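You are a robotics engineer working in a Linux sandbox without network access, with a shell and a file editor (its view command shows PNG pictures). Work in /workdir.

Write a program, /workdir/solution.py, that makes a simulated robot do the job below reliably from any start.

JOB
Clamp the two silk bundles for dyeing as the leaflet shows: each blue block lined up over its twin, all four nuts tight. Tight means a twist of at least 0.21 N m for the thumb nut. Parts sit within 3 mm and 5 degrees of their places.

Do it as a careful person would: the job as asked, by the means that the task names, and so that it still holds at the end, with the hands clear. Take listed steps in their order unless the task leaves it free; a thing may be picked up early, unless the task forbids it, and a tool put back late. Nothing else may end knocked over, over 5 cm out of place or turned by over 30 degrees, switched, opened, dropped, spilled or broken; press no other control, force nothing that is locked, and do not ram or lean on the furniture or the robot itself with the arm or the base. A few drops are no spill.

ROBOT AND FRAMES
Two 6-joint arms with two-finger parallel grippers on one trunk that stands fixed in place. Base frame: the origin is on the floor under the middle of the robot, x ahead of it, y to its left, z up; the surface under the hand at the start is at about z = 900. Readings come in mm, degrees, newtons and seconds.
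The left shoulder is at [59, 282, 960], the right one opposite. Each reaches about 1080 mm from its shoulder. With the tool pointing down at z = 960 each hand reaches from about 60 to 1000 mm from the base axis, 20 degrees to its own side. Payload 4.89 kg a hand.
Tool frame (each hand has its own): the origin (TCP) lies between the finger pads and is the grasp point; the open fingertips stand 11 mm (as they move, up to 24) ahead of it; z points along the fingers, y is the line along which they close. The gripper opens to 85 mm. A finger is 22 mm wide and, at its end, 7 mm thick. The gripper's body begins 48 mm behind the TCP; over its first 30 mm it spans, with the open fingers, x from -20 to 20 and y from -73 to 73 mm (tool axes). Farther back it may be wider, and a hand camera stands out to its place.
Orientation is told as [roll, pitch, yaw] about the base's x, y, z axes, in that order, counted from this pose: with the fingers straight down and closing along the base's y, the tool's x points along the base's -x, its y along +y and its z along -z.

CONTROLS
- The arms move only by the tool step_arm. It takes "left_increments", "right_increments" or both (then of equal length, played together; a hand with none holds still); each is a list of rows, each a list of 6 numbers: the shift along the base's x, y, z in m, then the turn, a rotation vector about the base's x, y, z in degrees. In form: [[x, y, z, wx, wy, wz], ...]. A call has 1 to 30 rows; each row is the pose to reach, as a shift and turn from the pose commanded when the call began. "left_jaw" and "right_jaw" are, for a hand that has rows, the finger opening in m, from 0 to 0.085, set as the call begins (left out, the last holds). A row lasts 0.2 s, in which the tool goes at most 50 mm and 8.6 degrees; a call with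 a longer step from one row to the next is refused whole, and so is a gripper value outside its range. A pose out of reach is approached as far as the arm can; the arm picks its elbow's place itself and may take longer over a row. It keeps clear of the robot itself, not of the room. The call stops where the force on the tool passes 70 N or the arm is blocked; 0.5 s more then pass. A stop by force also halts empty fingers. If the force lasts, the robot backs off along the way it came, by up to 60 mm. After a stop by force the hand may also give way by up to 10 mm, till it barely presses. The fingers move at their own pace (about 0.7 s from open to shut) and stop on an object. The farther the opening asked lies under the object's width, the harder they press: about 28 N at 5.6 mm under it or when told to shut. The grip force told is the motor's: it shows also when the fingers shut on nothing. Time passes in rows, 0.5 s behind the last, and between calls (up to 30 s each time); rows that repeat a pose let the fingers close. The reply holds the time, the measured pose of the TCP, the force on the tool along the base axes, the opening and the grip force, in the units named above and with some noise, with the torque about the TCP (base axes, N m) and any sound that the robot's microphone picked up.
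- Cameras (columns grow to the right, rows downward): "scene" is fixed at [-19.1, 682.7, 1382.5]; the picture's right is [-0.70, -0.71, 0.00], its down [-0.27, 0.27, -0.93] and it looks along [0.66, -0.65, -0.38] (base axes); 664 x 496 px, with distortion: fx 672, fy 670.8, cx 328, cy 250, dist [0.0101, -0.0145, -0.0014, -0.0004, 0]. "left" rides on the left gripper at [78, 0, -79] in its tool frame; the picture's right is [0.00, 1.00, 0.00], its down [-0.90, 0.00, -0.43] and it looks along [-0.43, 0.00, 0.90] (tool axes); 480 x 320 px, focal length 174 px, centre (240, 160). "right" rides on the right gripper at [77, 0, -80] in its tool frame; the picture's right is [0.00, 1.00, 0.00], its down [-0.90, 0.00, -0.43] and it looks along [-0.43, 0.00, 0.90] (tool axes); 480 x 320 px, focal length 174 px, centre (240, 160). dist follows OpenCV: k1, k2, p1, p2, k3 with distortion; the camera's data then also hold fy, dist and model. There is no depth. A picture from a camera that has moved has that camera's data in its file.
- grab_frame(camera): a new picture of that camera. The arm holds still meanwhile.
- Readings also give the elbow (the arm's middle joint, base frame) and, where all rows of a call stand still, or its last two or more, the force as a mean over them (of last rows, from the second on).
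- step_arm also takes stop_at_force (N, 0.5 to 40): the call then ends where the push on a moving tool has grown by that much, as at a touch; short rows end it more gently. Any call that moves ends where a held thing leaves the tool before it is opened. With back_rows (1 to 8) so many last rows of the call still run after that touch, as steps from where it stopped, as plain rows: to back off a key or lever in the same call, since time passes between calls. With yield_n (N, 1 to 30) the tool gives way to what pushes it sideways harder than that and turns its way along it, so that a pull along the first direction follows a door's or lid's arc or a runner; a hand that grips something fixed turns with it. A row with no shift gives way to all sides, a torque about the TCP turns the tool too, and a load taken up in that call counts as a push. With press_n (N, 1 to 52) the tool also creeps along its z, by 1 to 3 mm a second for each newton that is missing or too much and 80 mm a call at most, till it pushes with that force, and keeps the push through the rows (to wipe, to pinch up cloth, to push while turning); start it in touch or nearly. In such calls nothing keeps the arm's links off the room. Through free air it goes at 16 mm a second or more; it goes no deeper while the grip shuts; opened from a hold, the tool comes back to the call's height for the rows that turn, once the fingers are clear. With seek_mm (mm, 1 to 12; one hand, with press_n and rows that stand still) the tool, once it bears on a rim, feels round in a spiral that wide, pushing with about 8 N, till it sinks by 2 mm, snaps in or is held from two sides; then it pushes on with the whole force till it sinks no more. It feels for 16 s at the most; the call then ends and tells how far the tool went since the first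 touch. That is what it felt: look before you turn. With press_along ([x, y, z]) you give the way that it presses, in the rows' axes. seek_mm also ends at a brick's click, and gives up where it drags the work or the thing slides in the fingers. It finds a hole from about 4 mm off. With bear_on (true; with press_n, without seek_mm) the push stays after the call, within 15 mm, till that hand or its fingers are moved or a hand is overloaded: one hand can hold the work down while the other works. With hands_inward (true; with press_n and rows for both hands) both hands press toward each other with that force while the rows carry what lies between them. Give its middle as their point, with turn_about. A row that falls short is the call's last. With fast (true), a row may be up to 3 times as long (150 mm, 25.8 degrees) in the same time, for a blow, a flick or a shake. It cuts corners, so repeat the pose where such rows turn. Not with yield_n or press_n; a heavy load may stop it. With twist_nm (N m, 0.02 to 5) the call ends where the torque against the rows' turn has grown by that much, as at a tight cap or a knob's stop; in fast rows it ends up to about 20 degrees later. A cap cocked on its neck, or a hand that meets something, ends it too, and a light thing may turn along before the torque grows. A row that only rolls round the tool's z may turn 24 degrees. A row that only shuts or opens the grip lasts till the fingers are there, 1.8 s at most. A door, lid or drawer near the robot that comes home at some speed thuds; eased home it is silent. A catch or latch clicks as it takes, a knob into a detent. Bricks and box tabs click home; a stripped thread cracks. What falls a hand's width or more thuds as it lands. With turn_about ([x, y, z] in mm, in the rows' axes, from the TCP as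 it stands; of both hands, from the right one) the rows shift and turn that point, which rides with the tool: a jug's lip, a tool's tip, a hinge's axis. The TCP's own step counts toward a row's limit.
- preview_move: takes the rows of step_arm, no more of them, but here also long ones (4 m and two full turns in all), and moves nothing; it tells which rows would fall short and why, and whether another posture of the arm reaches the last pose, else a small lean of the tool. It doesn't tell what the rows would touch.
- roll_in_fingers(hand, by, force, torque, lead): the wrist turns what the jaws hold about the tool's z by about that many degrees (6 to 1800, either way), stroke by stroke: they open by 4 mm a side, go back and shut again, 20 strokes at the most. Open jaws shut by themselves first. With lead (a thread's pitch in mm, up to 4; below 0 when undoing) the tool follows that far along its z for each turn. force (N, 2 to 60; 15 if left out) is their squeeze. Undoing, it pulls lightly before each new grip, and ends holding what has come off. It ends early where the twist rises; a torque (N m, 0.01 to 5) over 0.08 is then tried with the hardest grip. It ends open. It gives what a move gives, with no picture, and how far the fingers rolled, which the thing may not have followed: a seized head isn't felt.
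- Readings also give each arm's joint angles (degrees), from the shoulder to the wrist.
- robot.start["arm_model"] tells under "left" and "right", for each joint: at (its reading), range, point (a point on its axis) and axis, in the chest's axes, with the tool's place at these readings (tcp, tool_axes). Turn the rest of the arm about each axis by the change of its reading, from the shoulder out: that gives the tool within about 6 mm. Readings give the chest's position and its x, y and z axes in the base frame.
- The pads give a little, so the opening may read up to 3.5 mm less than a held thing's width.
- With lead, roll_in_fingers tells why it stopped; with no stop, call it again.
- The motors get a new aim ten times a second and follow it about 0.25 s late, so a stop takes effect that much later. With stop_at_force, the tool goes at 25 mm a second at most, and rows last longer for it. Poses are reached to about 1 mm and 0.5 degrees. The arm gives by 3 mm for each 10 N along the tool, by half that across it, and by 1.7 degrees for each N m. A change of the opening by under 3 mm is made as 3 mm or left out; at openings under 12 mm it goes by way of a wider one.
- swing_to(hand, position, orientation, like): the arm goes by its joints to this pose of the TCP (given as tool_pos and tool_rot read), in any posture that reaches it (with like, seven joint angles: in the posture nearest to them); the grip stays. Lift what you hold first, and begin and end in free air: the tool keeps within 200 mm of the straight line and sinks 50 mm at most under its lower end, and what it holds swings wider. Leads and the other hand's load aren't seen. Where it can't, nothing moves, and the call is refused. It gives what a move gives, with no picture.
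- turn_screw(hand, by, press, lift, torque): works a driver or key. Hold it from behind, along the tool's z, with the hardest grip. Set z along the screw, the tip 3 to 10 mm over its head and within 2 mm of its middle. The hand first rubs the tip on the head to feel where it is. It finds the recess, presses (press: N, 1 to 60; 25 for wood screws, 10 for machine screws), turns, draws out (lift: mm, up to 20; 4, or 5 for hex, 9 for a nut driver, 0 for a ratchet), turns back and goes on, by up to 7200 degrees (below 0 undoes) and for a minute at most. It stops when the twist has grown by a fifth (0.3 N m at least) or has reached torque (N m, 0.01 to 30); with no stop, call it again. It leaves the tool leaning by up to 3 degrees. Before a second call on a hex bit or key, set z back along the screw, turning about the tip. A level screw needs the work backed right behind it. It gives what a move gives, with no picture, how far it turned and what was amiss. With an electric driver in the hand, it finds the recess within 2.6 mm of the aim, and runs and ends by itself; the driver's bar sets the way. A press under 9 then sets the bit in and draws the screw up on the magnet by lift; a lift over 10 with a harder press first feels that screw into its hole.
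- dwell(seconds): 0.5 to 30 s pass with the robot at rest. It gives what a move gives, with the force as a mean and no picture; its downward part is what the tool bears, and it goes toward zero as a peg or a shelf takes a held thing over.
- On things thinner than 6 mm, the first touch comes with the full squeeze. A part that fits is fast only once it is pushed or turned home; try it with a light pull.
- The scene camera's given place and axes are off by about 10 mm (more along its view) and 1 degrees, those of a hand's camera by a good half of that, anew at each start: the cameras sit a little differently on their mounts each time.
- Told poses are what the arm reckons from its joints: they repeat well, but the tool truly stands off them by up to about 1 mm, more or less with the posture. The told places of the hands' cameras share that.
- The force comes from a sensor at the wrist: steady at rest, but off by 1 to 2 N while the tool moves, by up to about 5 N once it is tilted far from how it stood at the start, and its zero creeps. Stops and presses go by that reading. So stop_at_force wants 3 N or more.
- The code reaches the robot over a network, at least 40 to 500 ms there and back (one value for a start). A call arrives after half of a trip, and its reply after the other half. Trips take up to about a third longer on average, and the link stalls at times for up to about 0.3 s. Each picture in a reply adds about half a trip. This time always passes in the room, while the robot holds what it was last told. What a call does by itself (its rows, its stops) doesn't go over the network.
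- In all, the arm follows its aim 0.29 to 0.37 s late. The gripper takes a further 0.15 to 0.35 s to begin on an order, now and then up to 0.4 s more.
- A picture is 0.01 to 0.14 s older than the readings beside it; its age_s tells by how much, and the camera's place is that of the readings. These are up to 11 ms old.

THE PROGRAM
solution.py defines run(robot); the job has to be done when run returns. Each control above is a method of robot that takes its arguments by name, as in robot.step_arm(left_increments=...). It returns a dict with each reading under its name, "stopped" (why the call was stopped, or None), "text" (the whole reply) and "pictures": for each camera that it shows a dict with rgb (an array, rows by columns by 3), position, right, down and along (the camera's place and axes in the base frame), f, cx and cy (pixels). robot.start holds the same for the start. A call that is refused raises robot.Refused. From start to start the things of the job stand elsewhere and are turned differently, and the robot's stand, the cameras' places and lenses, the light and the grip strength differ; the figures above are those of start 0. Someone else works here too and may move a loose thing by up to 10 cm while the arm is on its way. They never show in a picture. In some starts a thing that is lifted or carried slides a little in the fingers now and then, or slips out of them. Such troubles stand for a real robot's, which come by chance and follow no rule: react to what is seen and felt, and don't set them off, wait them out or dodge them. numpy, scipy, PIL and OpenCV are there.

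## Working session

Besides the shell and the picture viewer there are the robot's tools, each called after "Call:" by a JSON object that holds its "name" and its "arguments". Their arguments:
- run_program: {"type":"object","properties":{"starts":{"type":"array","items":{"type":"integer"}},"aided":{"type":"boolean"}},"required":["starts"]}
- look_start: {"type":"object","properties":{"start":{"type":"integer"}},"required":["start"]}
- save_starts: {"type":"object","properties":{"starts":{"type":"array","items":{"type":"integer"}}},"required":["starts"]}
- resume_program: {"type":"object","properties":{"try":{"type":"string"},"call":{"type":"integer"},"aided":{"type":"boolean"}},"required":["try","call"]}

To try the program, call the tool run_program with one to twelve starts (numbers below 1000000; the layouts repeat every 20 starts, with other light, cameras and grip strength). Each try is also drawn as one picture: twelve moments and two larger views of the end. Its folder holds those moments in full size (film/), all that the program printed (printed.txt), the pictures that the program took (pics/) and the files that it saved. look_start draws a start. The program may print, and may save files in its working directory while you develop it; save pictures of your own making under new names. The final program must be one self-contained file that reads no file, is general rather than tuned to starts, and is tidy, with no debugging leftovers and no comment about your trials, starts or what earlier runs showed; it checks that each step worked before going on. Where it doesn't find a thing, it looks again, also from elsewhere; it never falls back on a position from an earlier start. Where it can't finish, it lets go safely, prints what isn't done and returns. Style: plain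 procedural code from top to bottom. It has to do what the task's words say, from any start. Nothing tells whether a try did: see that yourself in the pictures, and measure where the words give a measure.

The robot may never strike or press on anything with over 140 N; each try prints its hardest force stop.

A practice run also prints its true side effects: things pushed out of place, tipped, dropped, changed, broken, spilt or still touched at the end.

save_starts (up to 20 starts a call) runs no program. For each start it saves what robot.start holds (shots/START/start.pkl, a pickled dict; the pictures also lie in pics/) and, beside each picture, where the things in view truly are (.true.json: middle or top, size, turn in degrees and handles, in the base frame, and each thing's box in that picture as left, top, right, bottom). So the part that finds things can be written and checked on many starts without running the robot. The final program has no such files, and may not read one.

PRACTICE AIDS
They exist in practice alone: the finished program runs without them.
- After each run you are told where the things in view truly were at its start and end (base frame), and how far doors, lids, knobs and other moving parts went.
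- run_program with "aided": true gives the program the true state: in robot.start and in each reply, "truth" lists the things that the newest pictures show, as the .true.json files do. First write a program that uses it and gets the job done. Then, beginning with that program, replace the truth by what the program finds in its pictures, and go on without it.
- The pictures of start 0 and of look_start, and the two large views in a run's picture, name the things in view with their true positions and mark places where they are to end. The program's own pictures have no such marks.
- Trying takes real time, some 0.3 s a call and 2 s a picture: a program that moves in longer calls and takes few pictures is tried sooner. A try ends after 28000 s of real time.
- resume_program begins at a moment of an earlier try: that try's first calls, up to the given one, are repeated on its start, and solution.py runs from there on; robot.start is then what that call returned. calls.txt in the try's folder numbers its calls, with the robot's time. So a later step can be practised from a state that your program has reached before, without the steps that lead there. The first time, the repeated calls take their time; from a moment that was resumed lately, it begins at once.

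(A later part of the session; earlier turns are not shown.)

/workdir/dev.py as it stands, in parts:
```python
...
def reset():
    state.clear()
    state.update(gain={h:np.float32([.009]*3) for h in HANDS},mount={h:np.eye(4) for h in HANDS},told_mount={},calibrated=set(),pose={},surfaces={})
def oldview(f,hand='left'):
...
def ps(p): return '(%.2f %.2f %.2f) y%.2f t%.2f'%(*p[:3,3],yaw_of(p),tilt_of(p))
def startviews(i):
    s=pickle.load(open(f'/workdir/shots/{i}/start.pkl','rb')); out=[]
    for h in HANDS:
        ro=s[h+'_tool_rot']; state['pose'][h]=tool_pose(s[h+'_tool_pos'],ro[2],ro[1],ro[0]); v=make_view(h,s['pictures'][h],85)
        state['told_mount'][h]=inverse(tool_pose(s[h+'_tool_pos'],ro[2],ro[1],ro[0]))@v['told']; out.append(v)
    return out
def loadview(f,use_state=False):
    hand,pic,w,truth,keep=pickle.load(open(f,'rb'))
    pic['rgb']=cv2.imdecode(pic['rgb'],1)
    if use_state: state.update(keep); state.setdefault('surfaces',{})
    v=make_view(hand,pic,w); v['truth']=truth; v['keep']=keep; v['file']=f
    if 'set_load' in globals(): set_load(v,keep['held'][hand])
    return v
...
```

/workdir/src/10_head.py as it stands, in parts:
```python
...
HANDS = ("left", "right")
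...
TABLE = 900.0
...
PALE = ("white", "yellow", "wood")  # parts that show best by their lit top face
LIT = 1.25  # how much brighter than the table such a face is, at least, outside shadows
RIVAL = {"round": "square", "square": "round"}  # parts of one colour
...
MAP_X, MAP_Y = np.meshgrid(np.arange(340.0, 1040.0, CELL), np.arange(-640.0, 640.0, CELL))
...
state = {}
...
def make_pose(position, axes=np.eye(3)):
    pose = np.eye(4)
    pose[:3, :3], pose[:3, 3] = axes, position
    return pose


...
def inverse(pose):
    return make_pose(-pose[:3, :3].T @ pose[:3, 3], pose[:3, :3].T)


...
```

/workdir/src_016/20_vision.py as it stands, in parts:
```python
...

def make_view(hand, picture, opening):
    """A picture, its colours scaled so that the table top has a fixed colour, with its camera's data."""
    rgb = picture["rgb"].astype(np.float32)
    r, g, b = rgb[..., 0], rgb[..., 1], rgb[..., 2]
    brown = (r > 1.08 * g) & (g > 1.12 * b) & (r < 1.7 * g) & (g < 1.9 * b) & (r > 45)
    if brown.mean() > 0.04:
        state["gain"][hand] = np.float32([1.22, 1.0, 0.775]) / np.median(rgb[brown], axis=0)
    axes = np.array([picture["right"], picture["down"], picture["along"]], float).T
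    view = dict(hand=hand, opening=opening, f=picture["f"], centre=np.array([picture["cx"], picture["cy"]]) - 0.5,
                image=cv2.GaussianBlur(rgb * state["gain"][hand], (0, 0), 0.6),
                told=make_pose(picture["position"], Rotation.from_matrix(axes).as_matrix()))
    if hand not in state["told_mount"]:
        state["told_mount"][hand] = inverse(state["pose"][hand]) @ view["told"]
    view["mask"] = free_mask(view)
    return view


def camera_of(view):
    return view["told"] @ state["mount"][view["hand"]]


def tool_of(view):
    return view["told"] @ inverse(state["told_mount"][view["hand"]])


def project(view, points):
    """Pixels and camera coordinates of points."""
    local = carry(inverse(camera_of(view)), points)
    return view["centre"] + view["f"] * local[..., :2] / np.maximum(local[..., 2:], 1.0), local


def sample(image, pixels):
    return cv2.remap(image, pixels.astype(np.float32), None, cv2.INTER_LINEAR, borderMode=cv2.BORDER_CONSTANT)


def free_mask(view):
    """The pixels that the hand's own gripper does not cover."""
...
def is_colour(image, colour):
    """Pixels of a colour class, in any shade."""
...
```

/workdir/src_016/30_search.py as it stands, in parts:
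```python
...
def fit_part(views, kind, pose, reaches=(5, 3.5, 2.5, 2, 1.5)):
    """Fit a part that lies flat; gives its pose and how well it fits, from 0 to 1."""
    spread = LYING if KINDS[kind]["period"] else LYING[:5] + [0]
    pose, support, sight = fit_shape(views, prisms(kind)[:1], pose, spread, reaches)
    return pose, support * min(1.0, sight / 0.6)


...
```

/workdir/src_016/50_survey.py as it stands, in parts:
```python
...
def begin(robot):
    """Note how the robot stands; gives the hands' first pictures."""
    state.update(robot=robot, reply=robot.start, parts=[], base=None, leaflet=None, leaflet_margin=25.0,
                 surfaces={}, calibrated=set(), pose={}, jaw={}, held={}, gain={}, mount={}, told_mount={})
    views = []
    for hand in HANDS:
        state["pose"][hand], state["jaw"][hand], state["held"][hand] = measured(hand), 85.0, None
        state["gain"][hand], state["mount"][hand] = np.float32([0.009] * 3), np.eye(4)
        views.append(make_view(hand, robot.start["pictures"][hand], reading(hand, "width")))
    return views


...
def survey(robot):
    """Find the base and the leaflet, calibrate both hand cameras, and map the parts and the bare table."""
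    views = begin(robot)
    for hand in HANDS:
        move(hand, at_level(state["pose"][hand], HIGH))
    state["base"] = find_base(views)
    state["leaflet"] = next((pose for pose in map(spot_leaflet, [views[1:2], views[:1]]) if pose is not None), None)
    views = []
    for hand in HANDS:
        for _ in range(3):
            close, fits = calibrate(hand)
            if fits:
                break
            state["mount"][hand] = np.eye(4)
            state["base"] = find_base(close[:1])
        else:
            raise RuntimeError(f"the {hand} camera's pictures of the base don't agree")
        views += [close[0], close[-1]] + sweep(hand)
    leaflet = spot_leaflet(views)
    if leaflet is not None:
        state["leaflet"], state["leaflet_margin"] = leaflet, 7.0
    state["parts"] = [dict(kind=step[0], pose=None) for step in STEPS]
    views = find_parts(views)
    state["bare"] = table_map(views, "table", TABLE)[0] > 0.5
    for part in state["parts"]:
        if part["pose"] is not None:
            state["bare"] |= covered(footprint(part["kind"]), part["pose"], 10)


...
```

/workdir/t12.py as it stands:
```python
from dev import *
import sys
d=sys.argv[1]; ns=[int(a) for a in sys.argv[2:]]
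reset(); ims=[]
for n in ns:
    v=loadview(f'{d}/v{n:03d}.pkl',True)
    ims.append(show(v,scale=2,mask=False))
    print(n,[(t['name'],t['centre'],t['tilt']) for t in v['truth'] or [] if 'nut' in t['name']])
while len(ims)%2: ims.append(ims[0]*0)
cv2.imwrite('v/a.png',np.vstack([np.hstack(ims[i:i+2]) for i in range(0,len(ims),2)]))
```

View /workdir/v/a.png

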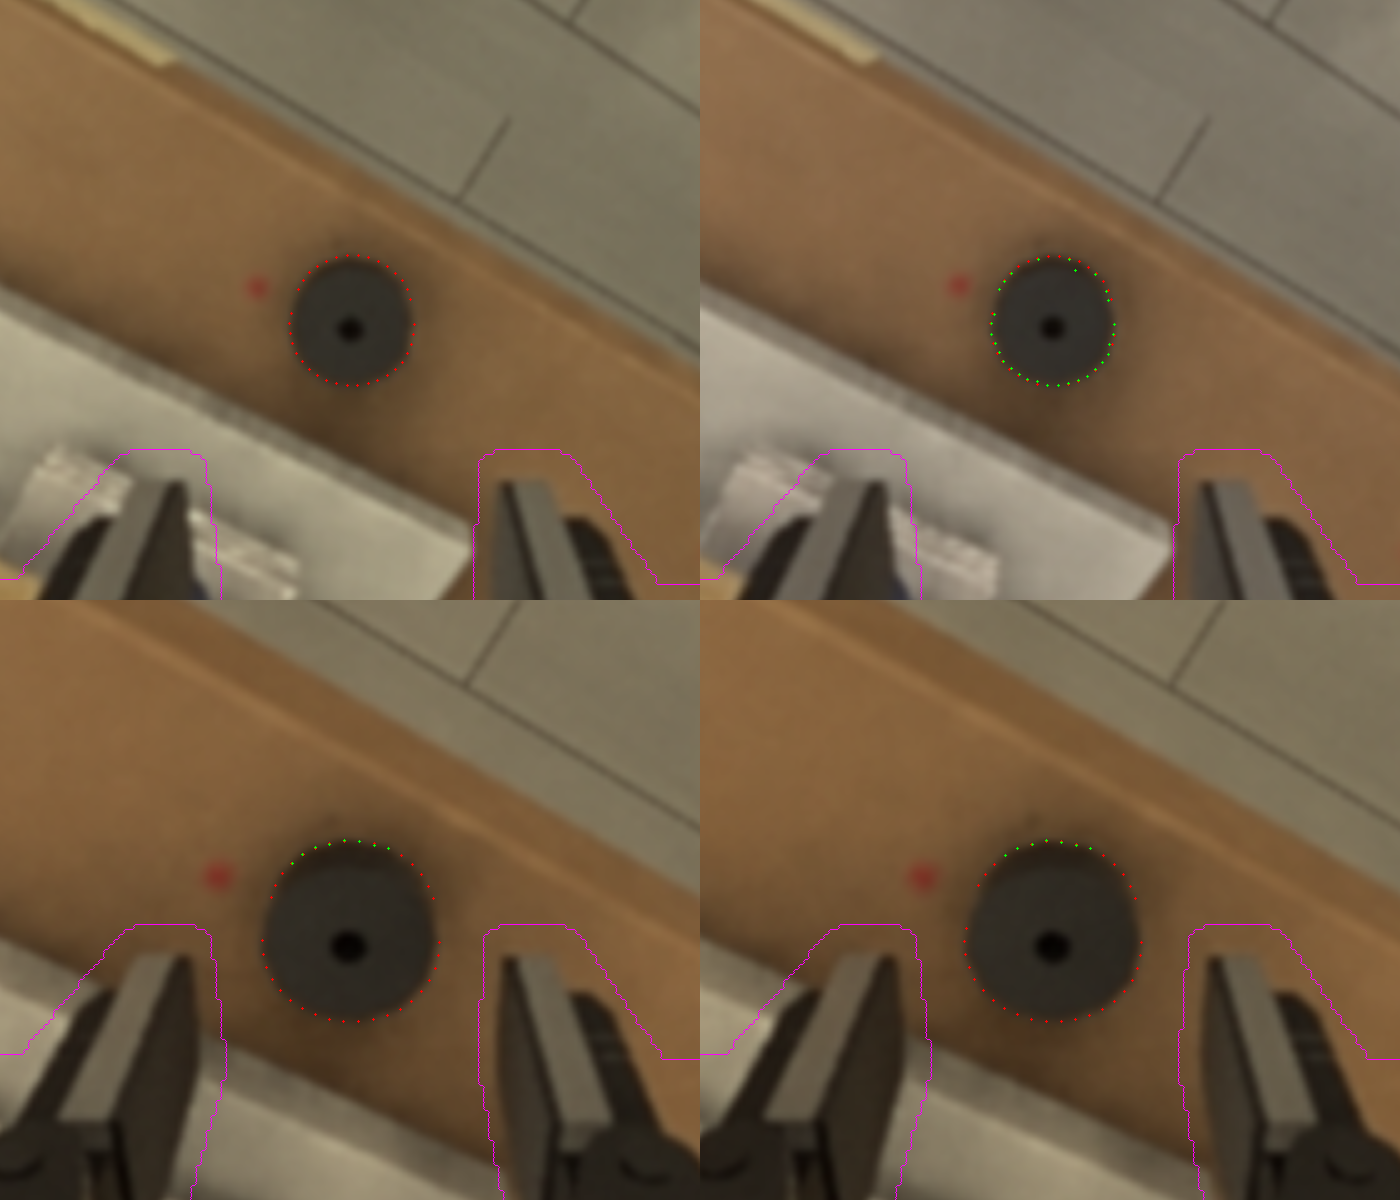

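```bash
cd /workdir && cat > t21.py <<'EOF'
from dev import *
import sys
for d in sys.argv[1:]:
    reset()
    fs=sorted(glob.glob(d+'/v*.pkl'))
    loadview(fs[min(len(fs)-1,40)],True)
    bare=state['bare']
    rows={h:[] for h in HANDS}
    for f in fs[:115]:
        v=loadview(f); h=v['hand']; g=state['gain'][h].copy()
        raw=v['image']/g
        pts=np.c_[MAP_X[bare],MAP_Y[bare],np.full(bare.sum(),TABLE)][::7]
        px,loc=project(v,pts)
        ok=(loc[:,2]>20)&(sample(v['mask'],px[None,:30000])[0]>0.99)
        # weight by image area
        w=(1/np.linalg.norm(loc,axis=1)**3)[ok]
        c=sample(raw,px[None,:30000])[0][ok]
        idx=np.random.default_rng(0).choice(len(c),2000,p=w/w.sum())
        m=np.median(c[idx],axis=0)
        t=np.float32([1.22,1,.775])/g
        rows[h].append([t[1],t[0]/t[1],t[2]/t[1],m[1],m[0]/m[1],m[2]/m[1]])
    for h in HANDS:
        a=np.array(rows[h])
        if len(a): 
            print(d[-8:],h,len(a),'cur min/med/max g %s r %s b %s'%tuple(np.percentile(a[:,i],[0,50,100]) for i in range(3)),'| geo g %s r %s b %s'%tuple(np.percentile(a[:,i],[0,50,100]) for i in range(3,6)))
EOF
python3 t21.py runs/024_start* runs/023_start*
```

```text
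start210 left 41 cur min/med/max g [108. 121. 139.] r [1.19 1.2  1.21] b [0.79 0.8  0.81] | geo g [106.97 120.71 139.83] r [1.19 1.2  1.21] b [0.78 0.8  0.81]
start210 right 31 cur min/med/max g [ 92. 105. 119.] r [1.18 1.19 1.2 ] b [0.76 0.77 0.79] | geo g [ 95.41 105.64 121.23] r [1.17 1.19 1.2 ] b [0.76 0.77 0.79]
start211 left 51 cur min/med/max g [ 76.  91. 103.] r [1.16 1.17 1.18] b [0.76 0.77 0.78] | geo g [ 74.33  91.6  100.44] r [1.15 1.17 1.18] b [0.76 0.78 0.79]
start211 right 43 cur min/med/max g [ 68. 105. 122.] r [1.18 1.2  1.21] b [0.74 0.76 0.78] | geo g [ 60.13 103.53 118.72] r [1.14 1.2  1.21] b [0.75 0.76 0.88]
start215 left 62 cur min/med/max g [ 92.  111.5 134. ] r [1.16 1.18 1.19] b [0.79 0.81 0.83] | geo g [ 91.23 110.24 132.75] r [1.16 1.18 1.19] b [0.8  0.81 0.85]
start215 right 26 cur min/med/max g [ 93. 106. 123.] r [1.18 1.19 1.2 ] b [0.81 0.82 0.82] | geo g [ 92.8  105.11 121.94] r [1.19 1.19 1.2 ] b [0.81 0.82 0.82]
start216 left 35 cur min/med/max g [71. 81. 90.] r [1.26 1.27 1.29] b [0.72 0.73 0.73] | geo g [71.76 80.62 87.74] r [1.26 1.27 1.28] b [0.69 0.73 0.74]
start216 right 45 cur min/med/max g [ 87.  98. 115.] r [1.2  1.21 1.22] b [0.74 0.75 0.76] | geo g [ 83.32  96.65 111.72] r [1.19 1.21 1.21] b [0.74 0.75 0.81]
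start218 left 63 cur min/med/max g [ 82.  97. 111.] r [1.25 1.28 1.29] b [0.71 0.72 0.76] | geo g [ 82.93  97.08 110.16] r [1.25 1.28 1.29] b [0.7  0.72 0.75]
start218 right 17 cur min/med/max g [ 90.  99. 107.] r [1.15 1.17 1.18] b [0.77 0.78 0.78] | geo g [ 89.01  99.38 107.13] r [1.16 1.16 1.17] b [0.77 0.78 0.78]
start224 left 62 cur min/med/max g [ 91. 107. 120.] r [1.3  1.32 1.33] b [0.72 0.73 0.74] | geo g [ 91.42 107.63 120.47] r [1.3  1.32 1.33] b [0.72 0.73 0.74]
start224 right 53 cur min/med/max g [ 92. 106. 132.] r [1.31 1.42 1.47] b [0.69 0.72 0.86] | geo g [ 90.93 100.44 118.59] r [1.47 1.48 1.49] b [0.69 0.7  0.73]
start200 left 68 cur min/med/max g [ 88. 107. 120.] r [1.17 1.19 1.21] b [0.81 0.82 0.83] | geo g [ 82.49 105.42 119.48] r [1.17 1.19 1.2 ] b [0.81 0.82 0.84]
start200 right 20 cur min/med/max g [ 93.  103.5 118. ] r [1.2  1.21 1.22] b [0.81 0.82 0.83] | geo g [ 90.22 102.19 117.22] r [1.2  1.21 1.22] b [0.82 0.82 0.83]
start204 left 39 cur min/med/max g [ 96. 103. 117.] r [1.23 1.25 1.27] b [0.76 0.77 0.78] | geo g [ 94.36 101.07 115.28] r [1.23 1.25 1.26] b [0.76 0.77 0.79]
start204 right 35 cur min/med/max g [ 90.  98. 110.] r [1.17 1.18 1.19] b [0.79 0.8  0.82] | geo g [ 88.87  97.66 125.68] r [1.07 1.18 1.18] b [0.79 0.8  0.85]
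start205 left 31 cur min/med/max g [ 88.  98. 115.] r [1.23 1.25 1.26] b [0.77 0.78 0.79] | geo g [ 86.68  97.93 114.22] r [1.24 1.25 1.25] b [0.78 0.78 0.79]
start205 right 57 cur min/med/max g [ 87.  98. 106.] r [1.17 1.18 1.19] b [0.8  0.81 0.83] | geo g [ 85.36  96.86 105.12] r [1.17 1.18 1.19] b [0.79 0.81 0.84]
start209 left 26 cur min/med/max g [102. 122. 145.] r [1.19 1.21 1.24] b [0.79 0.8  0.81] | geo g [104.64 122.97 145.9 ] r [1.19 1.2  1.22] b [0.79 0.8  0.8 ]
start209 right 29 cur min/med/max g [ 96. 120. 137.] r [1.11 1.13 1.15] b [0.84 0.85 0.86] | geo g [ 94.99 122.07 138.62] r [1.1  1.12 1.14] b [0.85 0.85 0.86]
start212 left 47 cur min/med/max g [ 92. 103. 118.] r [1.16 1.17 1.18] b [0.83 0.84 0.86] | geo g [ 90.31 100.56 114.38] r [1.15 1.17 1.18] b [0.81 0.85 0.87]
start212 right 33 cur min/med/max g [100. 111. 130.] r [1.17 1.18 1.19] b [0.83 0.84 0.85] | geo g [ 98.15 108.87 130.29] r [1.17 1.18 1.19] b [0.84 0.84 0.85]
start214 left 46 cur min/med/max g [ 92. 108. 116.] r [1.22 1.23 1.25] b [0.77 0.77 0.78] | geo g [ 86.94 106.97 115.98] r [1.21 1.23 1.24] b [0.75 0.77 0.81]
start214 right 43 cur min/med/max g [102. 112. 122.] r [1.2  1.2  1.22] b [0.79 0.8  0.81] | geo g [101.   110.69 120.24] r [1.19 1.2  1.21] b [0.79 0.8  0.81]
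```

```bash
cd /workdir && grep -l "held thing left" runs/*/log.txt | while read f; do echo "== $f"; grep -B1 -A1 "held thing left" $f | cut -c1-210; done; ls runs | wc -l; ls runs/024_start210 | grep -v pkl; ls runs/024_start210/film
```

```text
== runs/016_start133/log.txt
[ 176  191] pick plan(round ('left', False, -24, 0) cost 22 tgt (654.4 104.3 935.0) y-29.9 t0.0 ) -> True 
[ 179  195]    play left 3 {} (774.8 -187.3 1024.4) y-45.1 t23.8 F [0.1, -0.2, -1.1] T [-0.02, -0.01, 0.0] w 36.4 ['stopped in row 3 (left hand): the held thing left the tool; the commanded pose is now the meas
[ 179  195] place plan(round ('left', False, -24, 0) cost 22 tgt (654.4 104.3 935.0) y-29.9 t0.0 ) -> False 
== runs/023_start204/log.txt
[ 491  501] check_load right v73 -> True in_hand [ 0.44  0.   17.65] seen-first [-0.47 -0.22 -9.01] (749.6 4.6 1007.7) y-14.8 t0.0 | 
[ 494  506]    play right 4 {} (751.0 4.9 982.5) y-14.7 t3.6 F [-5.7, -5.7, 4.9] T [0.23, 0.19, 0.01] w 28.4 ['stops so far: 1, the hardest at 70 N', 'stopped in row 4 (right hand): the held thing left the tool
[ 494  506] place RAISED RuntimeError('the right hand was stopped on its way: stopped in row 4 (right hand): the held thing left the tool; the commanded pose is now the measured one')
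[ 494  506] END
== runs/023_start209/log.txt
[ 108  100] pick plan(white ('right', False, 0, 0) cost 4 tgt (612.9 54.1 921.0) y-89.3 t0.0 ) -> True 
[ 114  107]    play right 21 {} (612.5 -136.4 1024.9) y20.0 t0.1 F [0.5, -0.6, 0.1] T [0.1, 0.06, -0.01] w 49.3 ['stopped in row 10 (right hand): the held thing left the tool; the commanded pose is now the meas
[ 114  107] place plan(white ('right', False, 0, 0) cost 4 tgt (612.9 54.1 921.0) y-89.3 t0.0 ) -> False 
== runs/023_start214/log.txt
[ 152  137] pick plan(yellow ('left', False, 0, 0) cost 0 tgt (590.2 103.3 921.0) y-92.8 t0.0 ) -> True 
[ 157  142]    play left 21 {} (588.5 267.2 1024.9) y35.8 t0.1 F [-0.2, -0.1, -0.4] T [0.01, -0.04, 0.01] w 50.4 ['heard: thud', 'stopped in row 4 (left hand): the held thing left the tool; the commanded pose i
[ 157  142] place plan(yellow ('left', False, 0, 0) cost 0 tgt (590.2 103.3 921.0) y-92.8 t0.0 ) -> False 
== runs/024_start210/log.txt
[ 197  202] pick plan(yellow ('left', False, 0, 0) cost 5 tgt (578.2 -153.1 921.0) y-86.3 t0.0 ) -> True 
[ 205  212]    play left 21 {} (578.2 -133.4 1024.5) y86.8 t0.3 F [1.3, -0.8, -0.3] T [0.11, 0.19, -0.01] w 50.4 ['stopped in row 21 (left hand): the held thing left the tool; the commanded pose is now the meas
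[ 205  212] place plan(yellow ('left', False, 0, 0) cost 5 tgt (578.2 -153.1 921.0) y-86.3 t0.0 ) -> False 
59
calls.txt
film
film.png
log.txt
pics
printed.txt
solution.py
00_0s.png
01_22s.png
02_45s.png
03_64s.png
04_95s.png
05_115s.png
06_146s.png
07_173s.png
08_205s.png
09_248s.png
10_294s.png
11_346s.png
```

```bash
cd /workdir && python3 t12.py runs/024_start210 44 45 54 55
```

```text
44 []
45 []
54 []
55 []
```

View /workdir/v/a.png

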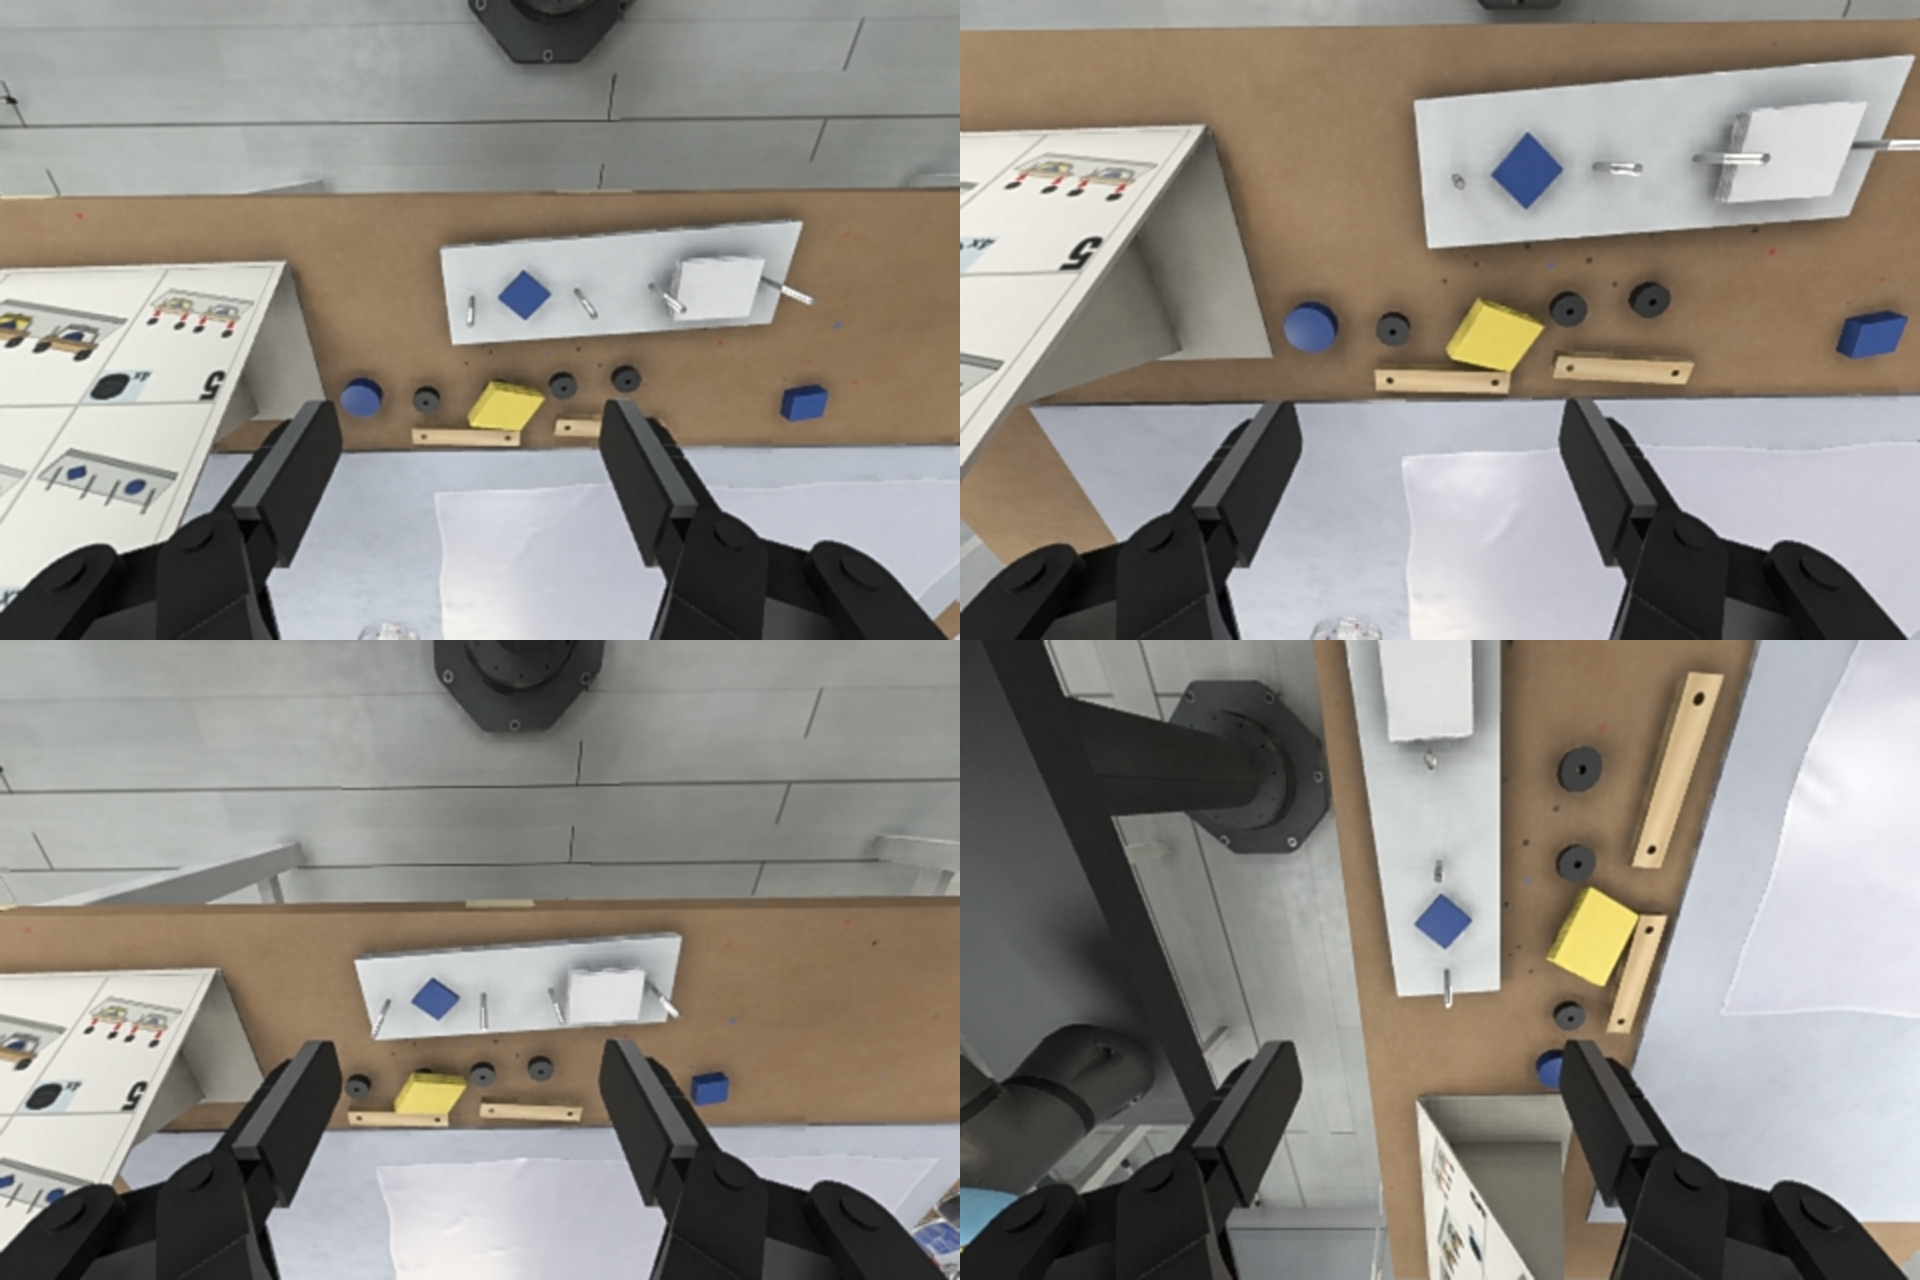

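```bash
cd /workdir && for r in 016_start133 023_start214; do grep -A14 "held thing left" runs/$r/log.txt | grep -E "map_parts|plan_move|held thing" | cut -c1-230; done; grep -h "check_load" runs/02[0-4]_start*/log.txt | python3 -c "
import sys,re
for l in sys.stdin:
    m=re.search(r'seen-first \[(.*?)\]',l)
    v=[float(x) for x in m.group(1).split()]
    if max(abs(v[0]),abs(v[2]))>2.5: print(l[:150].rstrip())
" | head -30; grep -c "" runs/024_start215/calls.txt; grep -E "plan_move" runs/024_start21[5618]/log.txt | sed 's/.*-> //' | cut -c1-90
```

```text
[ 179  195]    play left 3 {} (774.8 -187.3 1024.4) y-45.1 t23.8 F [0.1, -0.2, -1.1] T [-0.02, -0.01, 0.0] w 36.4 ['stopped in row 3 (left hand): the held thing left the tool; the commanded pose is now the measured one']
[ 203  218] map_parts [v35 v36 v37 v38] -> [] ro(779 -192 900) sq(782 136 900) ba(798 -61 900) ba(771 360 900) nu(708 219 900) nu(773 54 900) nu(798 233 900) nu(741 -105 900)
[ 203  219] plan_move [round@(778.9 -191.9 900.0) y-0.0 t0.0] (-85.0 0.0 35.0) y-0.0 t0.0 -> plan(round ('right', False, -24, 0) cost 22 tgt (654.4 104.3 935.0) y-74.9 t0.0 ) 
[ 157  142]    play left 21 {} (588.5 267.2 1024.9) y35.8 t0.1 F [-0.2, -0.1, -0.4] T [0.01, -0.04, 0.01] w 50.4 ['heard: thud', 'stopped in row 4 (left hand): the held thing left the tool; the commanded pose is now the measured o
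[ 183  163] map_parts [v29 v30 v31 v32] -> [] ye(590 290 900) ro(638 -258 900) sq(700 186 900) ba(708 -111 900) ba(749 38 900) nu(688 88 900) nu(687 22 900) nu(620 -196 900) nu(702 -260 900)
[ 183  164] plan_move [yellow@(590.4 290.0 900.0) y53.6 t0.0] (85.0 0.0 21.0) y-0.0 t0.0 -> plan(yellow ('left', False, 0, 0) cost -0 tgt (590.2 103.3 921.0) y-92.8 t0.0 ) 
[ 114  107] check_load right v24 -> True in_hand [ 4.83  0.   19.18] seen-first [ 4.5  -0.75 -3.8 ] (655.2 58.0 944.3) y-89.9 t0.2 |
[ 362  329] check_load right v60 -> True in_hand [ 0.88  0.   27.  ] seen-first [ 2.04  0.18 -2.67] (654.4 -116.2 982.4) y89.8 t0.1 |
[ 491  501] check_load right v73 -> True in_hand [ 0.44  0.   17.65] seen-first [-0.47 -0.22 -9.01] (749.6 4.6 1007.7) y-14.8 t0.0 |
[ 105   97] check_load right v23 -> True in_hand [ 0.85  0.   32.04] seen-first [2.42 0.31 5.36] (548.0 -4.4 993.2) y90.9 t0.3 |
[ 106   99] check_load right v24 -> True in_hand [ 0.85  0.   30.88] seen-first [0.78 0.71 6.41] (548.1 -4.5 942.4) y90.9 t0.3 |
[ 213  195] check_load right v41 -> True in_hand [ 1.46  0.   33.36] seen-first [1.77 0.   4.83] (551.8 -174.1 991.5) y46.2 t0.0 |
[ 215  197] check_load right v42 -> True in_hand [ 1.46  0.   33.43] seen-first [1.72 0.   4.98] (552.0 -174.2 955.0) y46.2 t0.1 |
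[ 144  151] check_load left v29 -> True in_hand [-1.78  0.   23.95] seen-first [-2.65  0.34  0.92] (568.2 13.8 939.7) y-86.3 t0.1 |
[ 108  133] check_load right v24 -> True in_hand [ 4.19  0.   24.93] seen-first [ 3.   -0.2   1.47] (703.6 105.7 939.7) y-85.2 t0.1 |
[ 328  343] check_load right v61 -> True in_hand [ 1.02  0.   26.06] seen-first [ 2.   -0.13 -3.21] (574.2 -9.4 998.7) y90.0 t0.6 |
[ 104  129] check_load right v23 -> True in_hand [ 0.65  0.   30.52] seen-first [0.63 0.25 6.14] (654.8 55.2 994.6) y90.1 t0.1 |
[ 106  131] check_load right v24 -> True in_hand [ 0.65  0.   32.94] seen-first [ 1.64 -0.15  7.19] (654.8 55.5 938.9) y90.1 t0.1 |
591
plan(white ('right', False, 0, 0) cost 2 tgt (703.4 102.6 921.0) y-85.2 t0.0 ) 
plan(white ('left', False, 0, 0) cost 2 tgt (704.0 102.6 921.0) y-85.2 t0.0 ) 
plan(yellow ('left', False, 0, 0) cost 4 tgt (717.7 -66.1 921.0) y94.6 t0.0 ) 
plan(yellow ('left', False, 0, 0) cost 5 tgt (717.7 -66.1 921.0) y-85.4 t0.0 ) 
plan(round ('right', False, 24, 0) cost 25 tgt (704.0 102.7 935.0) y154.7 t0.0 ) 
plan(square ('left', False, 0, 0) cost 2 tgt (718.3 -67.3 935.0) y49.8 t0.0 ) 
plan(bar ('left', False, 0, 0) cost 3 tgt (703.4 102.9 950.0) y94.7 t0.0 ) 
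plan(bar ('right', False, 0, 0) cost 3 tgt (717.5 -66.3 950.0) y94.6 t0.0 ) 
plan(nut ('left', False, 0, 0) cost -4 tgt (699.2 152.1 967.6) y-10.2 t0.0 ) 
plan(nut ('left', False, 0, 0) cost -1 tgt (707.5 53.1 967.6) y-10.3 t0.0 ) 
plan(nut ('right', False, 0, 0) cost -2 tgt (713.3 -16.8 967.6) y4.7 t0.0 ) 
plan(nut ('right', False, 0, 0) cost 10 tgt (721.7 -117.0 967.6) y20.0 t0.0 ) 
plan(white ('left', False, 0, 0) cost 9 tgt (574.1 160.4 921.0) y89.7 t0.0 ) 
plan(yellow ('left', False, 0, 0) cost 2 tgt (573.4 -9.9 921.0) y89.9 t0.0 ) 
plan(round ('left', False, 0, 0) cost 1 tgt (573.5 160.5 935.0) y-15.2 t0.0 ) 
plan(round ('left', False, 0, 0) cost 1 tgt (573.5 160.5 935.0) y-30.2 t0.0 ) 
plan(square ('left', False, 0, 0) cost -1 tgt (573.1 -9.3 935.0) y44.8 t0.0 ) 
plan(bar ('left', False, 0, 0) cost 0 tgt (573.2 160.7 950.0) y89.9 t0.0 ) 
plan(bar ('right', False, 0, 0) cost 4 tgt (573.4 -9.4 950.0) y89.9 t0.0 ) 
plan(nut ('left', False, 0, 0) cost -4 tgt (574.4 209.9 967.6) y-0.3 t0.0 ) 
plan(nut ('left', False, 0, 0) cost -2 tgt (574.0 110.6 967.6) y-15.1 t0.0 ) 
plan(nut ('left', False, 0, 0) cost -1 tgt (573.3 41.1 967.6) y-15.0 t0.0 ) 
plan(nut ('right', False, 0, 0) cost -1 tgt (571.9 -58.4 967.6) y-0.2 t0.0 ) 
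plan(white ('right', False, 0, 0) cost 10 tgt (655.0 55.0 921.0) y89.9 t0.0 ) 
plan(yellow ('left', False, 0, 0) cost 3 tgt (654.1 -115.2 921.0) y89.9 t0.0 ) 
plan(round ('right', False, 0, 0) cost 1 tgt (654.3 54.2 935.0) y-60.0 t0.0 ) 
plan(square ('left', False, 0, 0) cost 1 tgt (654.2 -115.3 935.0) y44.9 t0.0 ) 
plan(bar ('left', False, 0, 0) cost 3 tgt (653.8 54.5 950.0) y90.0 t0.0 ) 
plan(bar ('right', False, 0, 0) cost 2 tgt (653.6 -115.5 950.0) y89.9 t0.0 ) 
plan(nut ('left', False, 0, 0) cost -2 tgt (655.2 105.0 967.6) y-0.1 t0.0 ) 
plan(nut ('right', False, 0, 0) cost -2 tgt (653.5 4.2 967.6) y30.0 t0.0 ) 
plan(nut ('right', False, 0, 0) cost -2 tgt (654.0 -64.8 967.6) y0.1 t0.0 ) 
plan(nut ('right', False, 0, 0) cost -2 tgt (653.8 -165.1 967.6) y-14.7 t0.0 ) 
plan(white ('left', False, 24, 0) cost 42 tgt (654.8 155.3 921.0) y-90.0 t0.0 ) 
plan(yellow ('left', False, 0, 0) cost 1 tgt (654.6 -15.8 921.0) y90.0 t0.0 ) 
plan(round ('left', False, -24, 0) cost 22 tgt (655.1 154.2 935.0) y-15.0 t0.0 ) 
plan(square ('left', False, 0, 0) cost -1 tgt (654.7 -15.0 935.0) y44.9 t0.0 ) 
plan(bar ('left', False, 0, 0) cost 1 tgt (655.1 155.0 950.0) y90.0 t0.0 ) 
plan(bar ('left', False, 0, 0) cost 6 tgt (654.9 -14.9 950.0) y-90.1 t0.0 ) 
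plan(nut ('left', False, 0, 0) cost -4 tgt (655.5 204.8 967.6) y-15.1 t0.0 ) 
plan(nut ('left', False, 0, 0) cost -2 tgt (654.5 104.5 967.6) y14.9 t0.0 ) 
plan(nut ('left', False, 0, 0) cost -2 tgt (654.9 35.1 967.6) y-0.1 t0.0 ) 
plan(nut ('right', False, 0, 0) cost -1 tgt (654.0 -65.3 967.6) y-15.1 t0.0 ) 
```

```bash
cd /workdir && cp -r src src_024 && python3 - <<'EOF'
import re
p='src/20_vision.py'; s=open(p).read()
old=s[s.index('def make_view'):s.index('def camera_of')]
new='''def make_view(hand, picture, opening):
    """A picture, its colours scaled so that the table top has a fixed colour, with its camera's data."""
    rgb = cv2.GaussianBlur(picture["rgb"].astype(np.float32), (0, 0), 0.6) + 0.5
    axes = np.array([picture["right"], picture["down"], picture["along"]], float).T
    view = dict(hand=hand, opening=opening, f=picture["f"], centre=np.array([picture["cx"], picture["cy"]]) - 0.5,
                image=rgb, told=make_pose(picture["position"], Rotation.from_matrix(axes).as_matrix()))
    state["told_mount"].setdefault(hand, inverse(state["pose"][hand]) @ view["told"])
    view["mask"] = free_mask(view)
    scaled = rgb * state["gain"].setdefault(hand, first_gain(view))
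    brown = np.all(np.abs(scaled / scaled[..., 1:2] - TABLE_COLOUR) < 0.07, axis=2) & (scaled[..., 1] > 0.4)
    if brown.mean() > 0.04:
        state["gain"][hand] = TABLE_COLOUR / np.median(rgb[brown], axis=0)
    return dict(view, image=rgb * state["gain"][hand])


def first_gain(view):
    """A camera's colour scale, from the reddest wide area at the table's height."""
    pixels, _ = project(view, np.dstack([MAP_X, MAP_Y, np.full(MAP_X.shape, TABLE)])[::4, ::4])
    colours = sample(view["image"], pixels)[sample(view["mask"], pixels) > 0.99]
    by_redness = colours[np.argsort(colours[:, 0] / colours[:, 2])]
    return TABLE_COLOUR / np.median(by_redness[int(0.8 * len(colours)):], axis=0)


'''
new=new.replace('''    state["told_mount"].setdefault(hand, inverse(state["pose"][hand]) @ view["told"])
    view["mask"] = free_mask(view)
    scaled = rgb * state["gain"].setdefault(hand, first_gain(view))
''','''    if hand not in state["told_mount"]:
        state["told_mount"][hand] = inverse(state["pose"][hand]) @ view["told"]
    view["mask"] = free_mask(view)
    if hand not in state["gain"]:
        state["gain"][hand] = first_gain(view)
    scaled = rgb * state["gain"][hand]
''').replace(', 0.6) + 0.5',', 0.6) + 0.01')
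s=s.replace(old,new); open(p,'w').write(s)
p='src/10_head.py'; s=open(p).read()
s=s.replace('''LIT = 1.25 ''','''TABLE_COLOUR = np.float32([1.22, 1.0, 0.775])  # red, green and blue, as all pictures are scaled to show it
LIT = 1.25 ''');open(p,'w').write(s)
p='src/50_survey.py'; s=open(p).read()
s=s.replace('''        state["gain"][hand], state["mount"][hand] = np.float32([0.009] * 3), np.eye(4)
''','''        state["mount"][hand] = np.eye(4)
''');open(p,'w').write(s)
s=open('dev.py').read()
s=s.replace("gain={h:np.float32([.009]*3) for h in HANDS}","gain={}");open('dev.py','w').write(s)
EOF
ls shots | tr '\n' ' '; cat > t22.py <<'EOF'
from dev import *
import sys,os
ims=[]
for i in sorted(int(a) for a in os.listdir('shots') if a.isdigit()):
    reset(); vs=startviews(i); out=[]
    for v in vs:
        h=v['hand']; g=state['gain'][h]; raw=dict(v,image=v['image']/g)
        f=TABLE_COLOUR/first_gain(raw); t=TABLE_COLOUR/g
        frac=is_colour(v['image'],'table').mean()
        out.append('first %3.0f %.2f %.2f  then %3.0f %.2f %.2f frac %.2f'%(f[1],f[0]/f[1],f[2]/f[1],t[1],t[0]/t[1],t[2]/t[1],frac))
    print(i,' | '.join(out))
EOF
python3 t22.py
```

```text
0 1 10 11 12 13 14 15 16 17 18 19 2 3 4 5 6 7 8 9 0 first 140 1.24 0.74  then 139 1.24 0.74 frac 0.24 | first 122 1.26 0.74  then 122 1.25 0.75 frac 0.17
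1 first 104 1.32 0.73  then 102 1.32 0.74 frac 0.21 | first 103 1.25 0.75  then 100 1.24 0.76 frac 0.14
2 first 107 1.25 0.74  then 105 1.25 0.74 frac 0.27 | first 114 1.22 0.76  then 113 1.21 0.77 frac 0.13
3 first 112 1.23 0.77  then 109 1.22 0.77 frac 0.21 | first 113 1.27 0.74  then 112 1.26 0.75 frac 0.15
4 first 120 1.20 0.78  then 118 1.20 0.78 frac 0.19 | first 116 1.21 0.78  then 116 1.20 0.79 frac 0.15
5 first  90 1.20 0.81  then  87 1.19 0.83 frac 0.21 | first  84 1.20 0.82  then  86 1.19 0.82 frac 0.20
6 first 121 1.17 0.81  then 118 1.17 0.81 frac 0.25 | first 110 1.26 0.78  then 108 1.26 0.78 frac 0.13
7 first 125 1.24 0.75  then 125 1.24 0.76 frac 0.25 | first  97 1.25 0.79  then 100 1.25 0.79 frac 0.16
8 first 114 1.26 0.77  then 111 1.26 0.77 frac 0.15 | first 106 1.29 0.76  then 105 1.28 0.77 frac 0.13
9 first 153 1.22 0.80  then 151 1.22 0.81 frac 0.24 | first 117 1.20 0.81  then 116 1.20 0.82 frac 0.16
10 first 110 1.24 0.77  then 108 1.24 0.78 frac 0.24 | first  95 1.23 0.77  then  96 1.23 0.78 frac 0.12
11 first 115 1.14 0.79  then 112 1.13 0.80 frac 0.24 | first 103 1.19 0.77  then 102 1.19 0.78 frac 0.13
12 first 111 1.19 0.80  then 109 1.18 0.81 frac 0.28 | first 116 1.16 0.80  then 115 1.15 0.80 frac 0.19
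13 first 101 1.26 0.78  then  98 1.26 0.78 frac 0.25 | first  86 1.27 0.78  then  87 1.27 0.79 frac 0.17
14 first  99 1.17 0.78  then  98 1.17 0.78 frac 0.29 | first  91 1.22 0.76  then  90 1.21 0.77 frac 0.19
15 first 132 1.25 0.73  then 134 1.25 0.74 frac 0.29 | first 130 1.23 0.73  then 131 1.22 0.74 frac 0.21
16 first 121 1.23 0.80  then 119 1.22 0.81 frac 0.21 | first  99 1.26 0.79  then  98 1.26 0.80 frac 0.14
17 first 116 1.21 0.77  then 115 1.21 0.78 frac 0.26 | first 104 1.18 0.79  then 104 1.18 0.80 frac 0.15
18 first 103 1.23 0.77  then 102 1.23 0.77 frac 0.22 | first 108 1.23 0.77  then 106 1.22 0.78 frac 0.16
19 first 115 1.22 0.73  then 114 1.22 0.74 frac 0.26 | first 117 1.21 0.77  then 115 1.21 0.78 frac 0.14
```

Call:
{"name": "save_starts", "arguments": {"starts": [224,501,502,503,505,506,507,508,509,510,511,512,513,514,515,516,517,518,519,520]}}

```text
shots/224: start.pkl, pics/000_scene.true.json, pics/000_right.true.json, pics/000_left.true.json
shots/501: start.pkl, pics/000_scene.true.json, pics/000_right.true.json, pics/000_left.true.json
shots/502: start.pkl, pics/000_scene.true.json, pics/000_right.true.json, pics/000_left.true.json
shots/503: start.pkl, pics/000_scene.true.json, pics/000_right.true.json, pics/000_left.true.json
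shots/505: start.pkl, pics/000_scene.true.json, pics/000_right.true.json, pics/000_left.true.json
shots/506: start.pkl, pics/000_scene.true.json, pics/000_right.true.json, pics/000_left.true.json
shots/507: start.pkl, pics/000_scene.true.json, pics/000_right.true.json, pics/000_left.true.json
shots/508: start.pkl, pics/000_scene.true.json, pics/000_right.true.json, pics/000_left.true.json
shots/509: start.pkl, pics/000_scene.true.json, pics/000_right.true.json, pics/000_left.true.json
shots/510: start.pkl, pics/000_scene.true.json, pics/000_right.true.json, pics/000_left.true.json
shots/511: start.pkl, pics/000_scene.true.json, pics/000_right.true.json, pics/000_left.true.json
shots/512: start.pkl, pics/000_scene.true.json, pics/000_right.true.json, pics/000_left.true.json
shots/513: start.pkl, pics/000_scene.true.json, pics/000_right.true.json, pics/000_left.true.json
shots/514: start.pkl, pics/000_scene.true.json, pics/000_right.true.json, pics/000_left.true.json
shots/515: start.pkl, pics/000_scene.true.json, pics/000_right.true.json, pics/000_left.true.json
shots/516: start.pkl, pics/000_scene.true.json, pics/000_right.true.json, pics/000_left.true.json
shots/517: start.pkl, pics/000_scene.true.json, pics/000_right.true.json, pics/000_left.true.json
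shots/518: start.pkl, pics/000_scene.true.json, pics/000_right.true.json, pics/000_left.true.json
shots/519: start.pkl, pics/000_scene.true.json, pics/000_right.true.json, pics/000_left.true.json
shots/520: start.pkl, pics/000_scene.true.json, pics/000_right.true.json, pics/000_left.true.json
```

```bash
cd /workdir && python3 t22.py | tail -n 20; cat > t23.py <<'EOF'
from dev import *
import sys
# sequential gain through a whole run; refit of loose parts with new gain
d='runs/024_start224'
reset(); startviews(224); gains=state['gain']
for n in range(0,155):
    hand,pic,w,truth,keep=pickle.load(open(f'{d}/v{n:03d}.pkl','rb'))
    pic['rgb']=cv2.imdecode(pic['rgb'],1)
    state.update(keep); state['gain']=gains; state.setdefault('surfaces',{})
    v=make_view(hand,pic,w)
    t=TABLE_COLOUR/gains[hand]
    if n in (104,111,112,119,126,133,141,148):
        p=[p for p in state['parts'] if p['kind']=='nut' and p.get('pose') is not None][0]
        pose,fit=fit_part([v],'nut',p['pose'],(8, 6, 4, 2.5, 2, 1.5))
        print(n,t/t[1],ps(pose),fit)
EOF
python3 t23.py
```

```text
224 first 110 1.32 0.72  then 109 1.32 0.73 frac 0.15 | first 101 1.49 0.69  then 102 1.48 0.69 frac 0.15
501 first 124 1.21 0.79  then 122 1.21 0.80 frac 0.33 | first 105 1.22 0.79  then 105 1.22 0.80 frac 0.14
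502 first 116 1.29 0.74  then 113 1.29 0.74 frac 0.16 | first  86 1.27 0.74  then  85 1.26 0.75 frac 0.14
503 first 113 1.21 0.77  then 112 1.21 0.78 frac 0.28 | first 123 1.26 0.77  then 123 1.26 0.77 frac 0.16
505 first 118 1.19 0.78  then 116 1.19 0.79 frac 0.26 | first 101 1.24 0.75  then 102 1.24 0.76 frac 0.17
506 first 122 1.27 0.77  then 120 1.27 0.77 frac 0.25 | first 126 1.23 0.77  then 126 1.23 0.77 frac 0.13
507 first 130 1.21 0.77  then 129 1.20 0.77 frac 0.24 | first  81 1.31 0.72  then  82 1.31 0.73 frac 0.19
508 first 114 1.21 0.77  then 113 1.21 0.78 frac 0.20 | first 118 1.21 0.79  then 120 1.20 0.79 frac 0.14
509 first 122 1.26 0.74  then 120 1.26 0.74 frac 0.19 | first 104 1.27 0.74  then 101 1.26 0.75 frac 0.15
510 first 105 1.24 0.77  then 101 1.23 0.78 frac 0.23 | first 104 1.18 0.78  then 103 1.18 0.79 frac 0.17
511 first 184 1.17 0.80  then 181 1.17 0.80 frac 0.18 | first  95 1.15 0.81  then  95 1.14 0.82 frac 0.15
512 first 117 1.22 0.77  then 115 1.22 0.78 frac 0.33 | first  95 1.19 0.82  then  95 1.19 0.83 frac 0.17
513 first 114 1.26 0.76  then 111 1.26 0.76 frac 0.21 | first 149 1.25 0.77  then 148 1.25 0.77 frac 0.16
514 first 116 1.21 0.81  then 113 1.21 0.82 frac 0.27 | first 124 1.19 0.84  then 124 1.19 0.84 frac 0.18
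515 first 120 1.24 0.80  then 118 1.24 0.81 frac 0.37 | first 101 1.21 0.79  then 101 1.20 0.80 frac 0.17
516 first 146 1.21 0.73  then 145 1.21 0.74 frac 0.27 | first 131 1.29 0.71  then 131 1.28 0.72 frac 0.18
517 first 136 1.21 0.80  then 133 1.21 0.80 frac 0.15 | first 125 1.16 0.81  then 126 1.15 0.81 frac 0.14
518 first 121 1.25 0.75  then 117 1.25 0.75 frac 0.21 | first 112 1.26 0.75  then 111 1.26 0.76 frac 0.12
519 first 152 1.21 0.78  then 149 1.21 0.78 frac 0.24 | first 115 1.21 0.81  then 115 1.21 0.81 frac 0.12
520 first 137 1.21 0.75  then 135 1.21 0.75 frac 0.26 | first 123 1.15 0.77  then 124 1.15 0.77 frac 0.20
104 [1.48 1.   0.7 ] (565.18 68.29 900.00) y-0.00 t0.00 1.0
111 [1.48 1.   0.7 ] (565.02 68.28 900.00) y-0.00 t0.00 1.0
112 [1.49 1.   0.69] (565.61 68.47 900.00) y-0.00 t0.00 0.9722222222222222
119 [1.48 1.   0.69] (565.15 68.57 900.00) y-0.00 t0.00 1.0
126 [1.48 1.   0.7 ] (565.02 68.24 900.00) y-0.00 t0.00 1.0
133 [1.48 1.   0.7 ] (565.12 68.48 900.00) y-0.00 t0.00 1.0
141 [1.49 1.   0.69] (565.41 68.46 900.00) y-0.00 t0.00 1.0
148 [1.48 1.   0.7 ] (565.21 68.33 900.00) y-0.00 t0.00 1.0
```

```bash
cd /workdir && python3 - <<'EOF'
import cv2,numpy as np
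ims=[cv2.resize(cv2.imread(f'shots/{i}/pics/000_{h}.png'),None,fx=1.7,fy=1.7) for i,h in ((511,'left'),(519,'left'),(513,'right'),(507,'right'))]
cv2.imwrite('v/a.png',np.vstack([np.hstack(ims[:2]),np.hstack(ims[2:])]))
EOF
```

```text
(no output)
```

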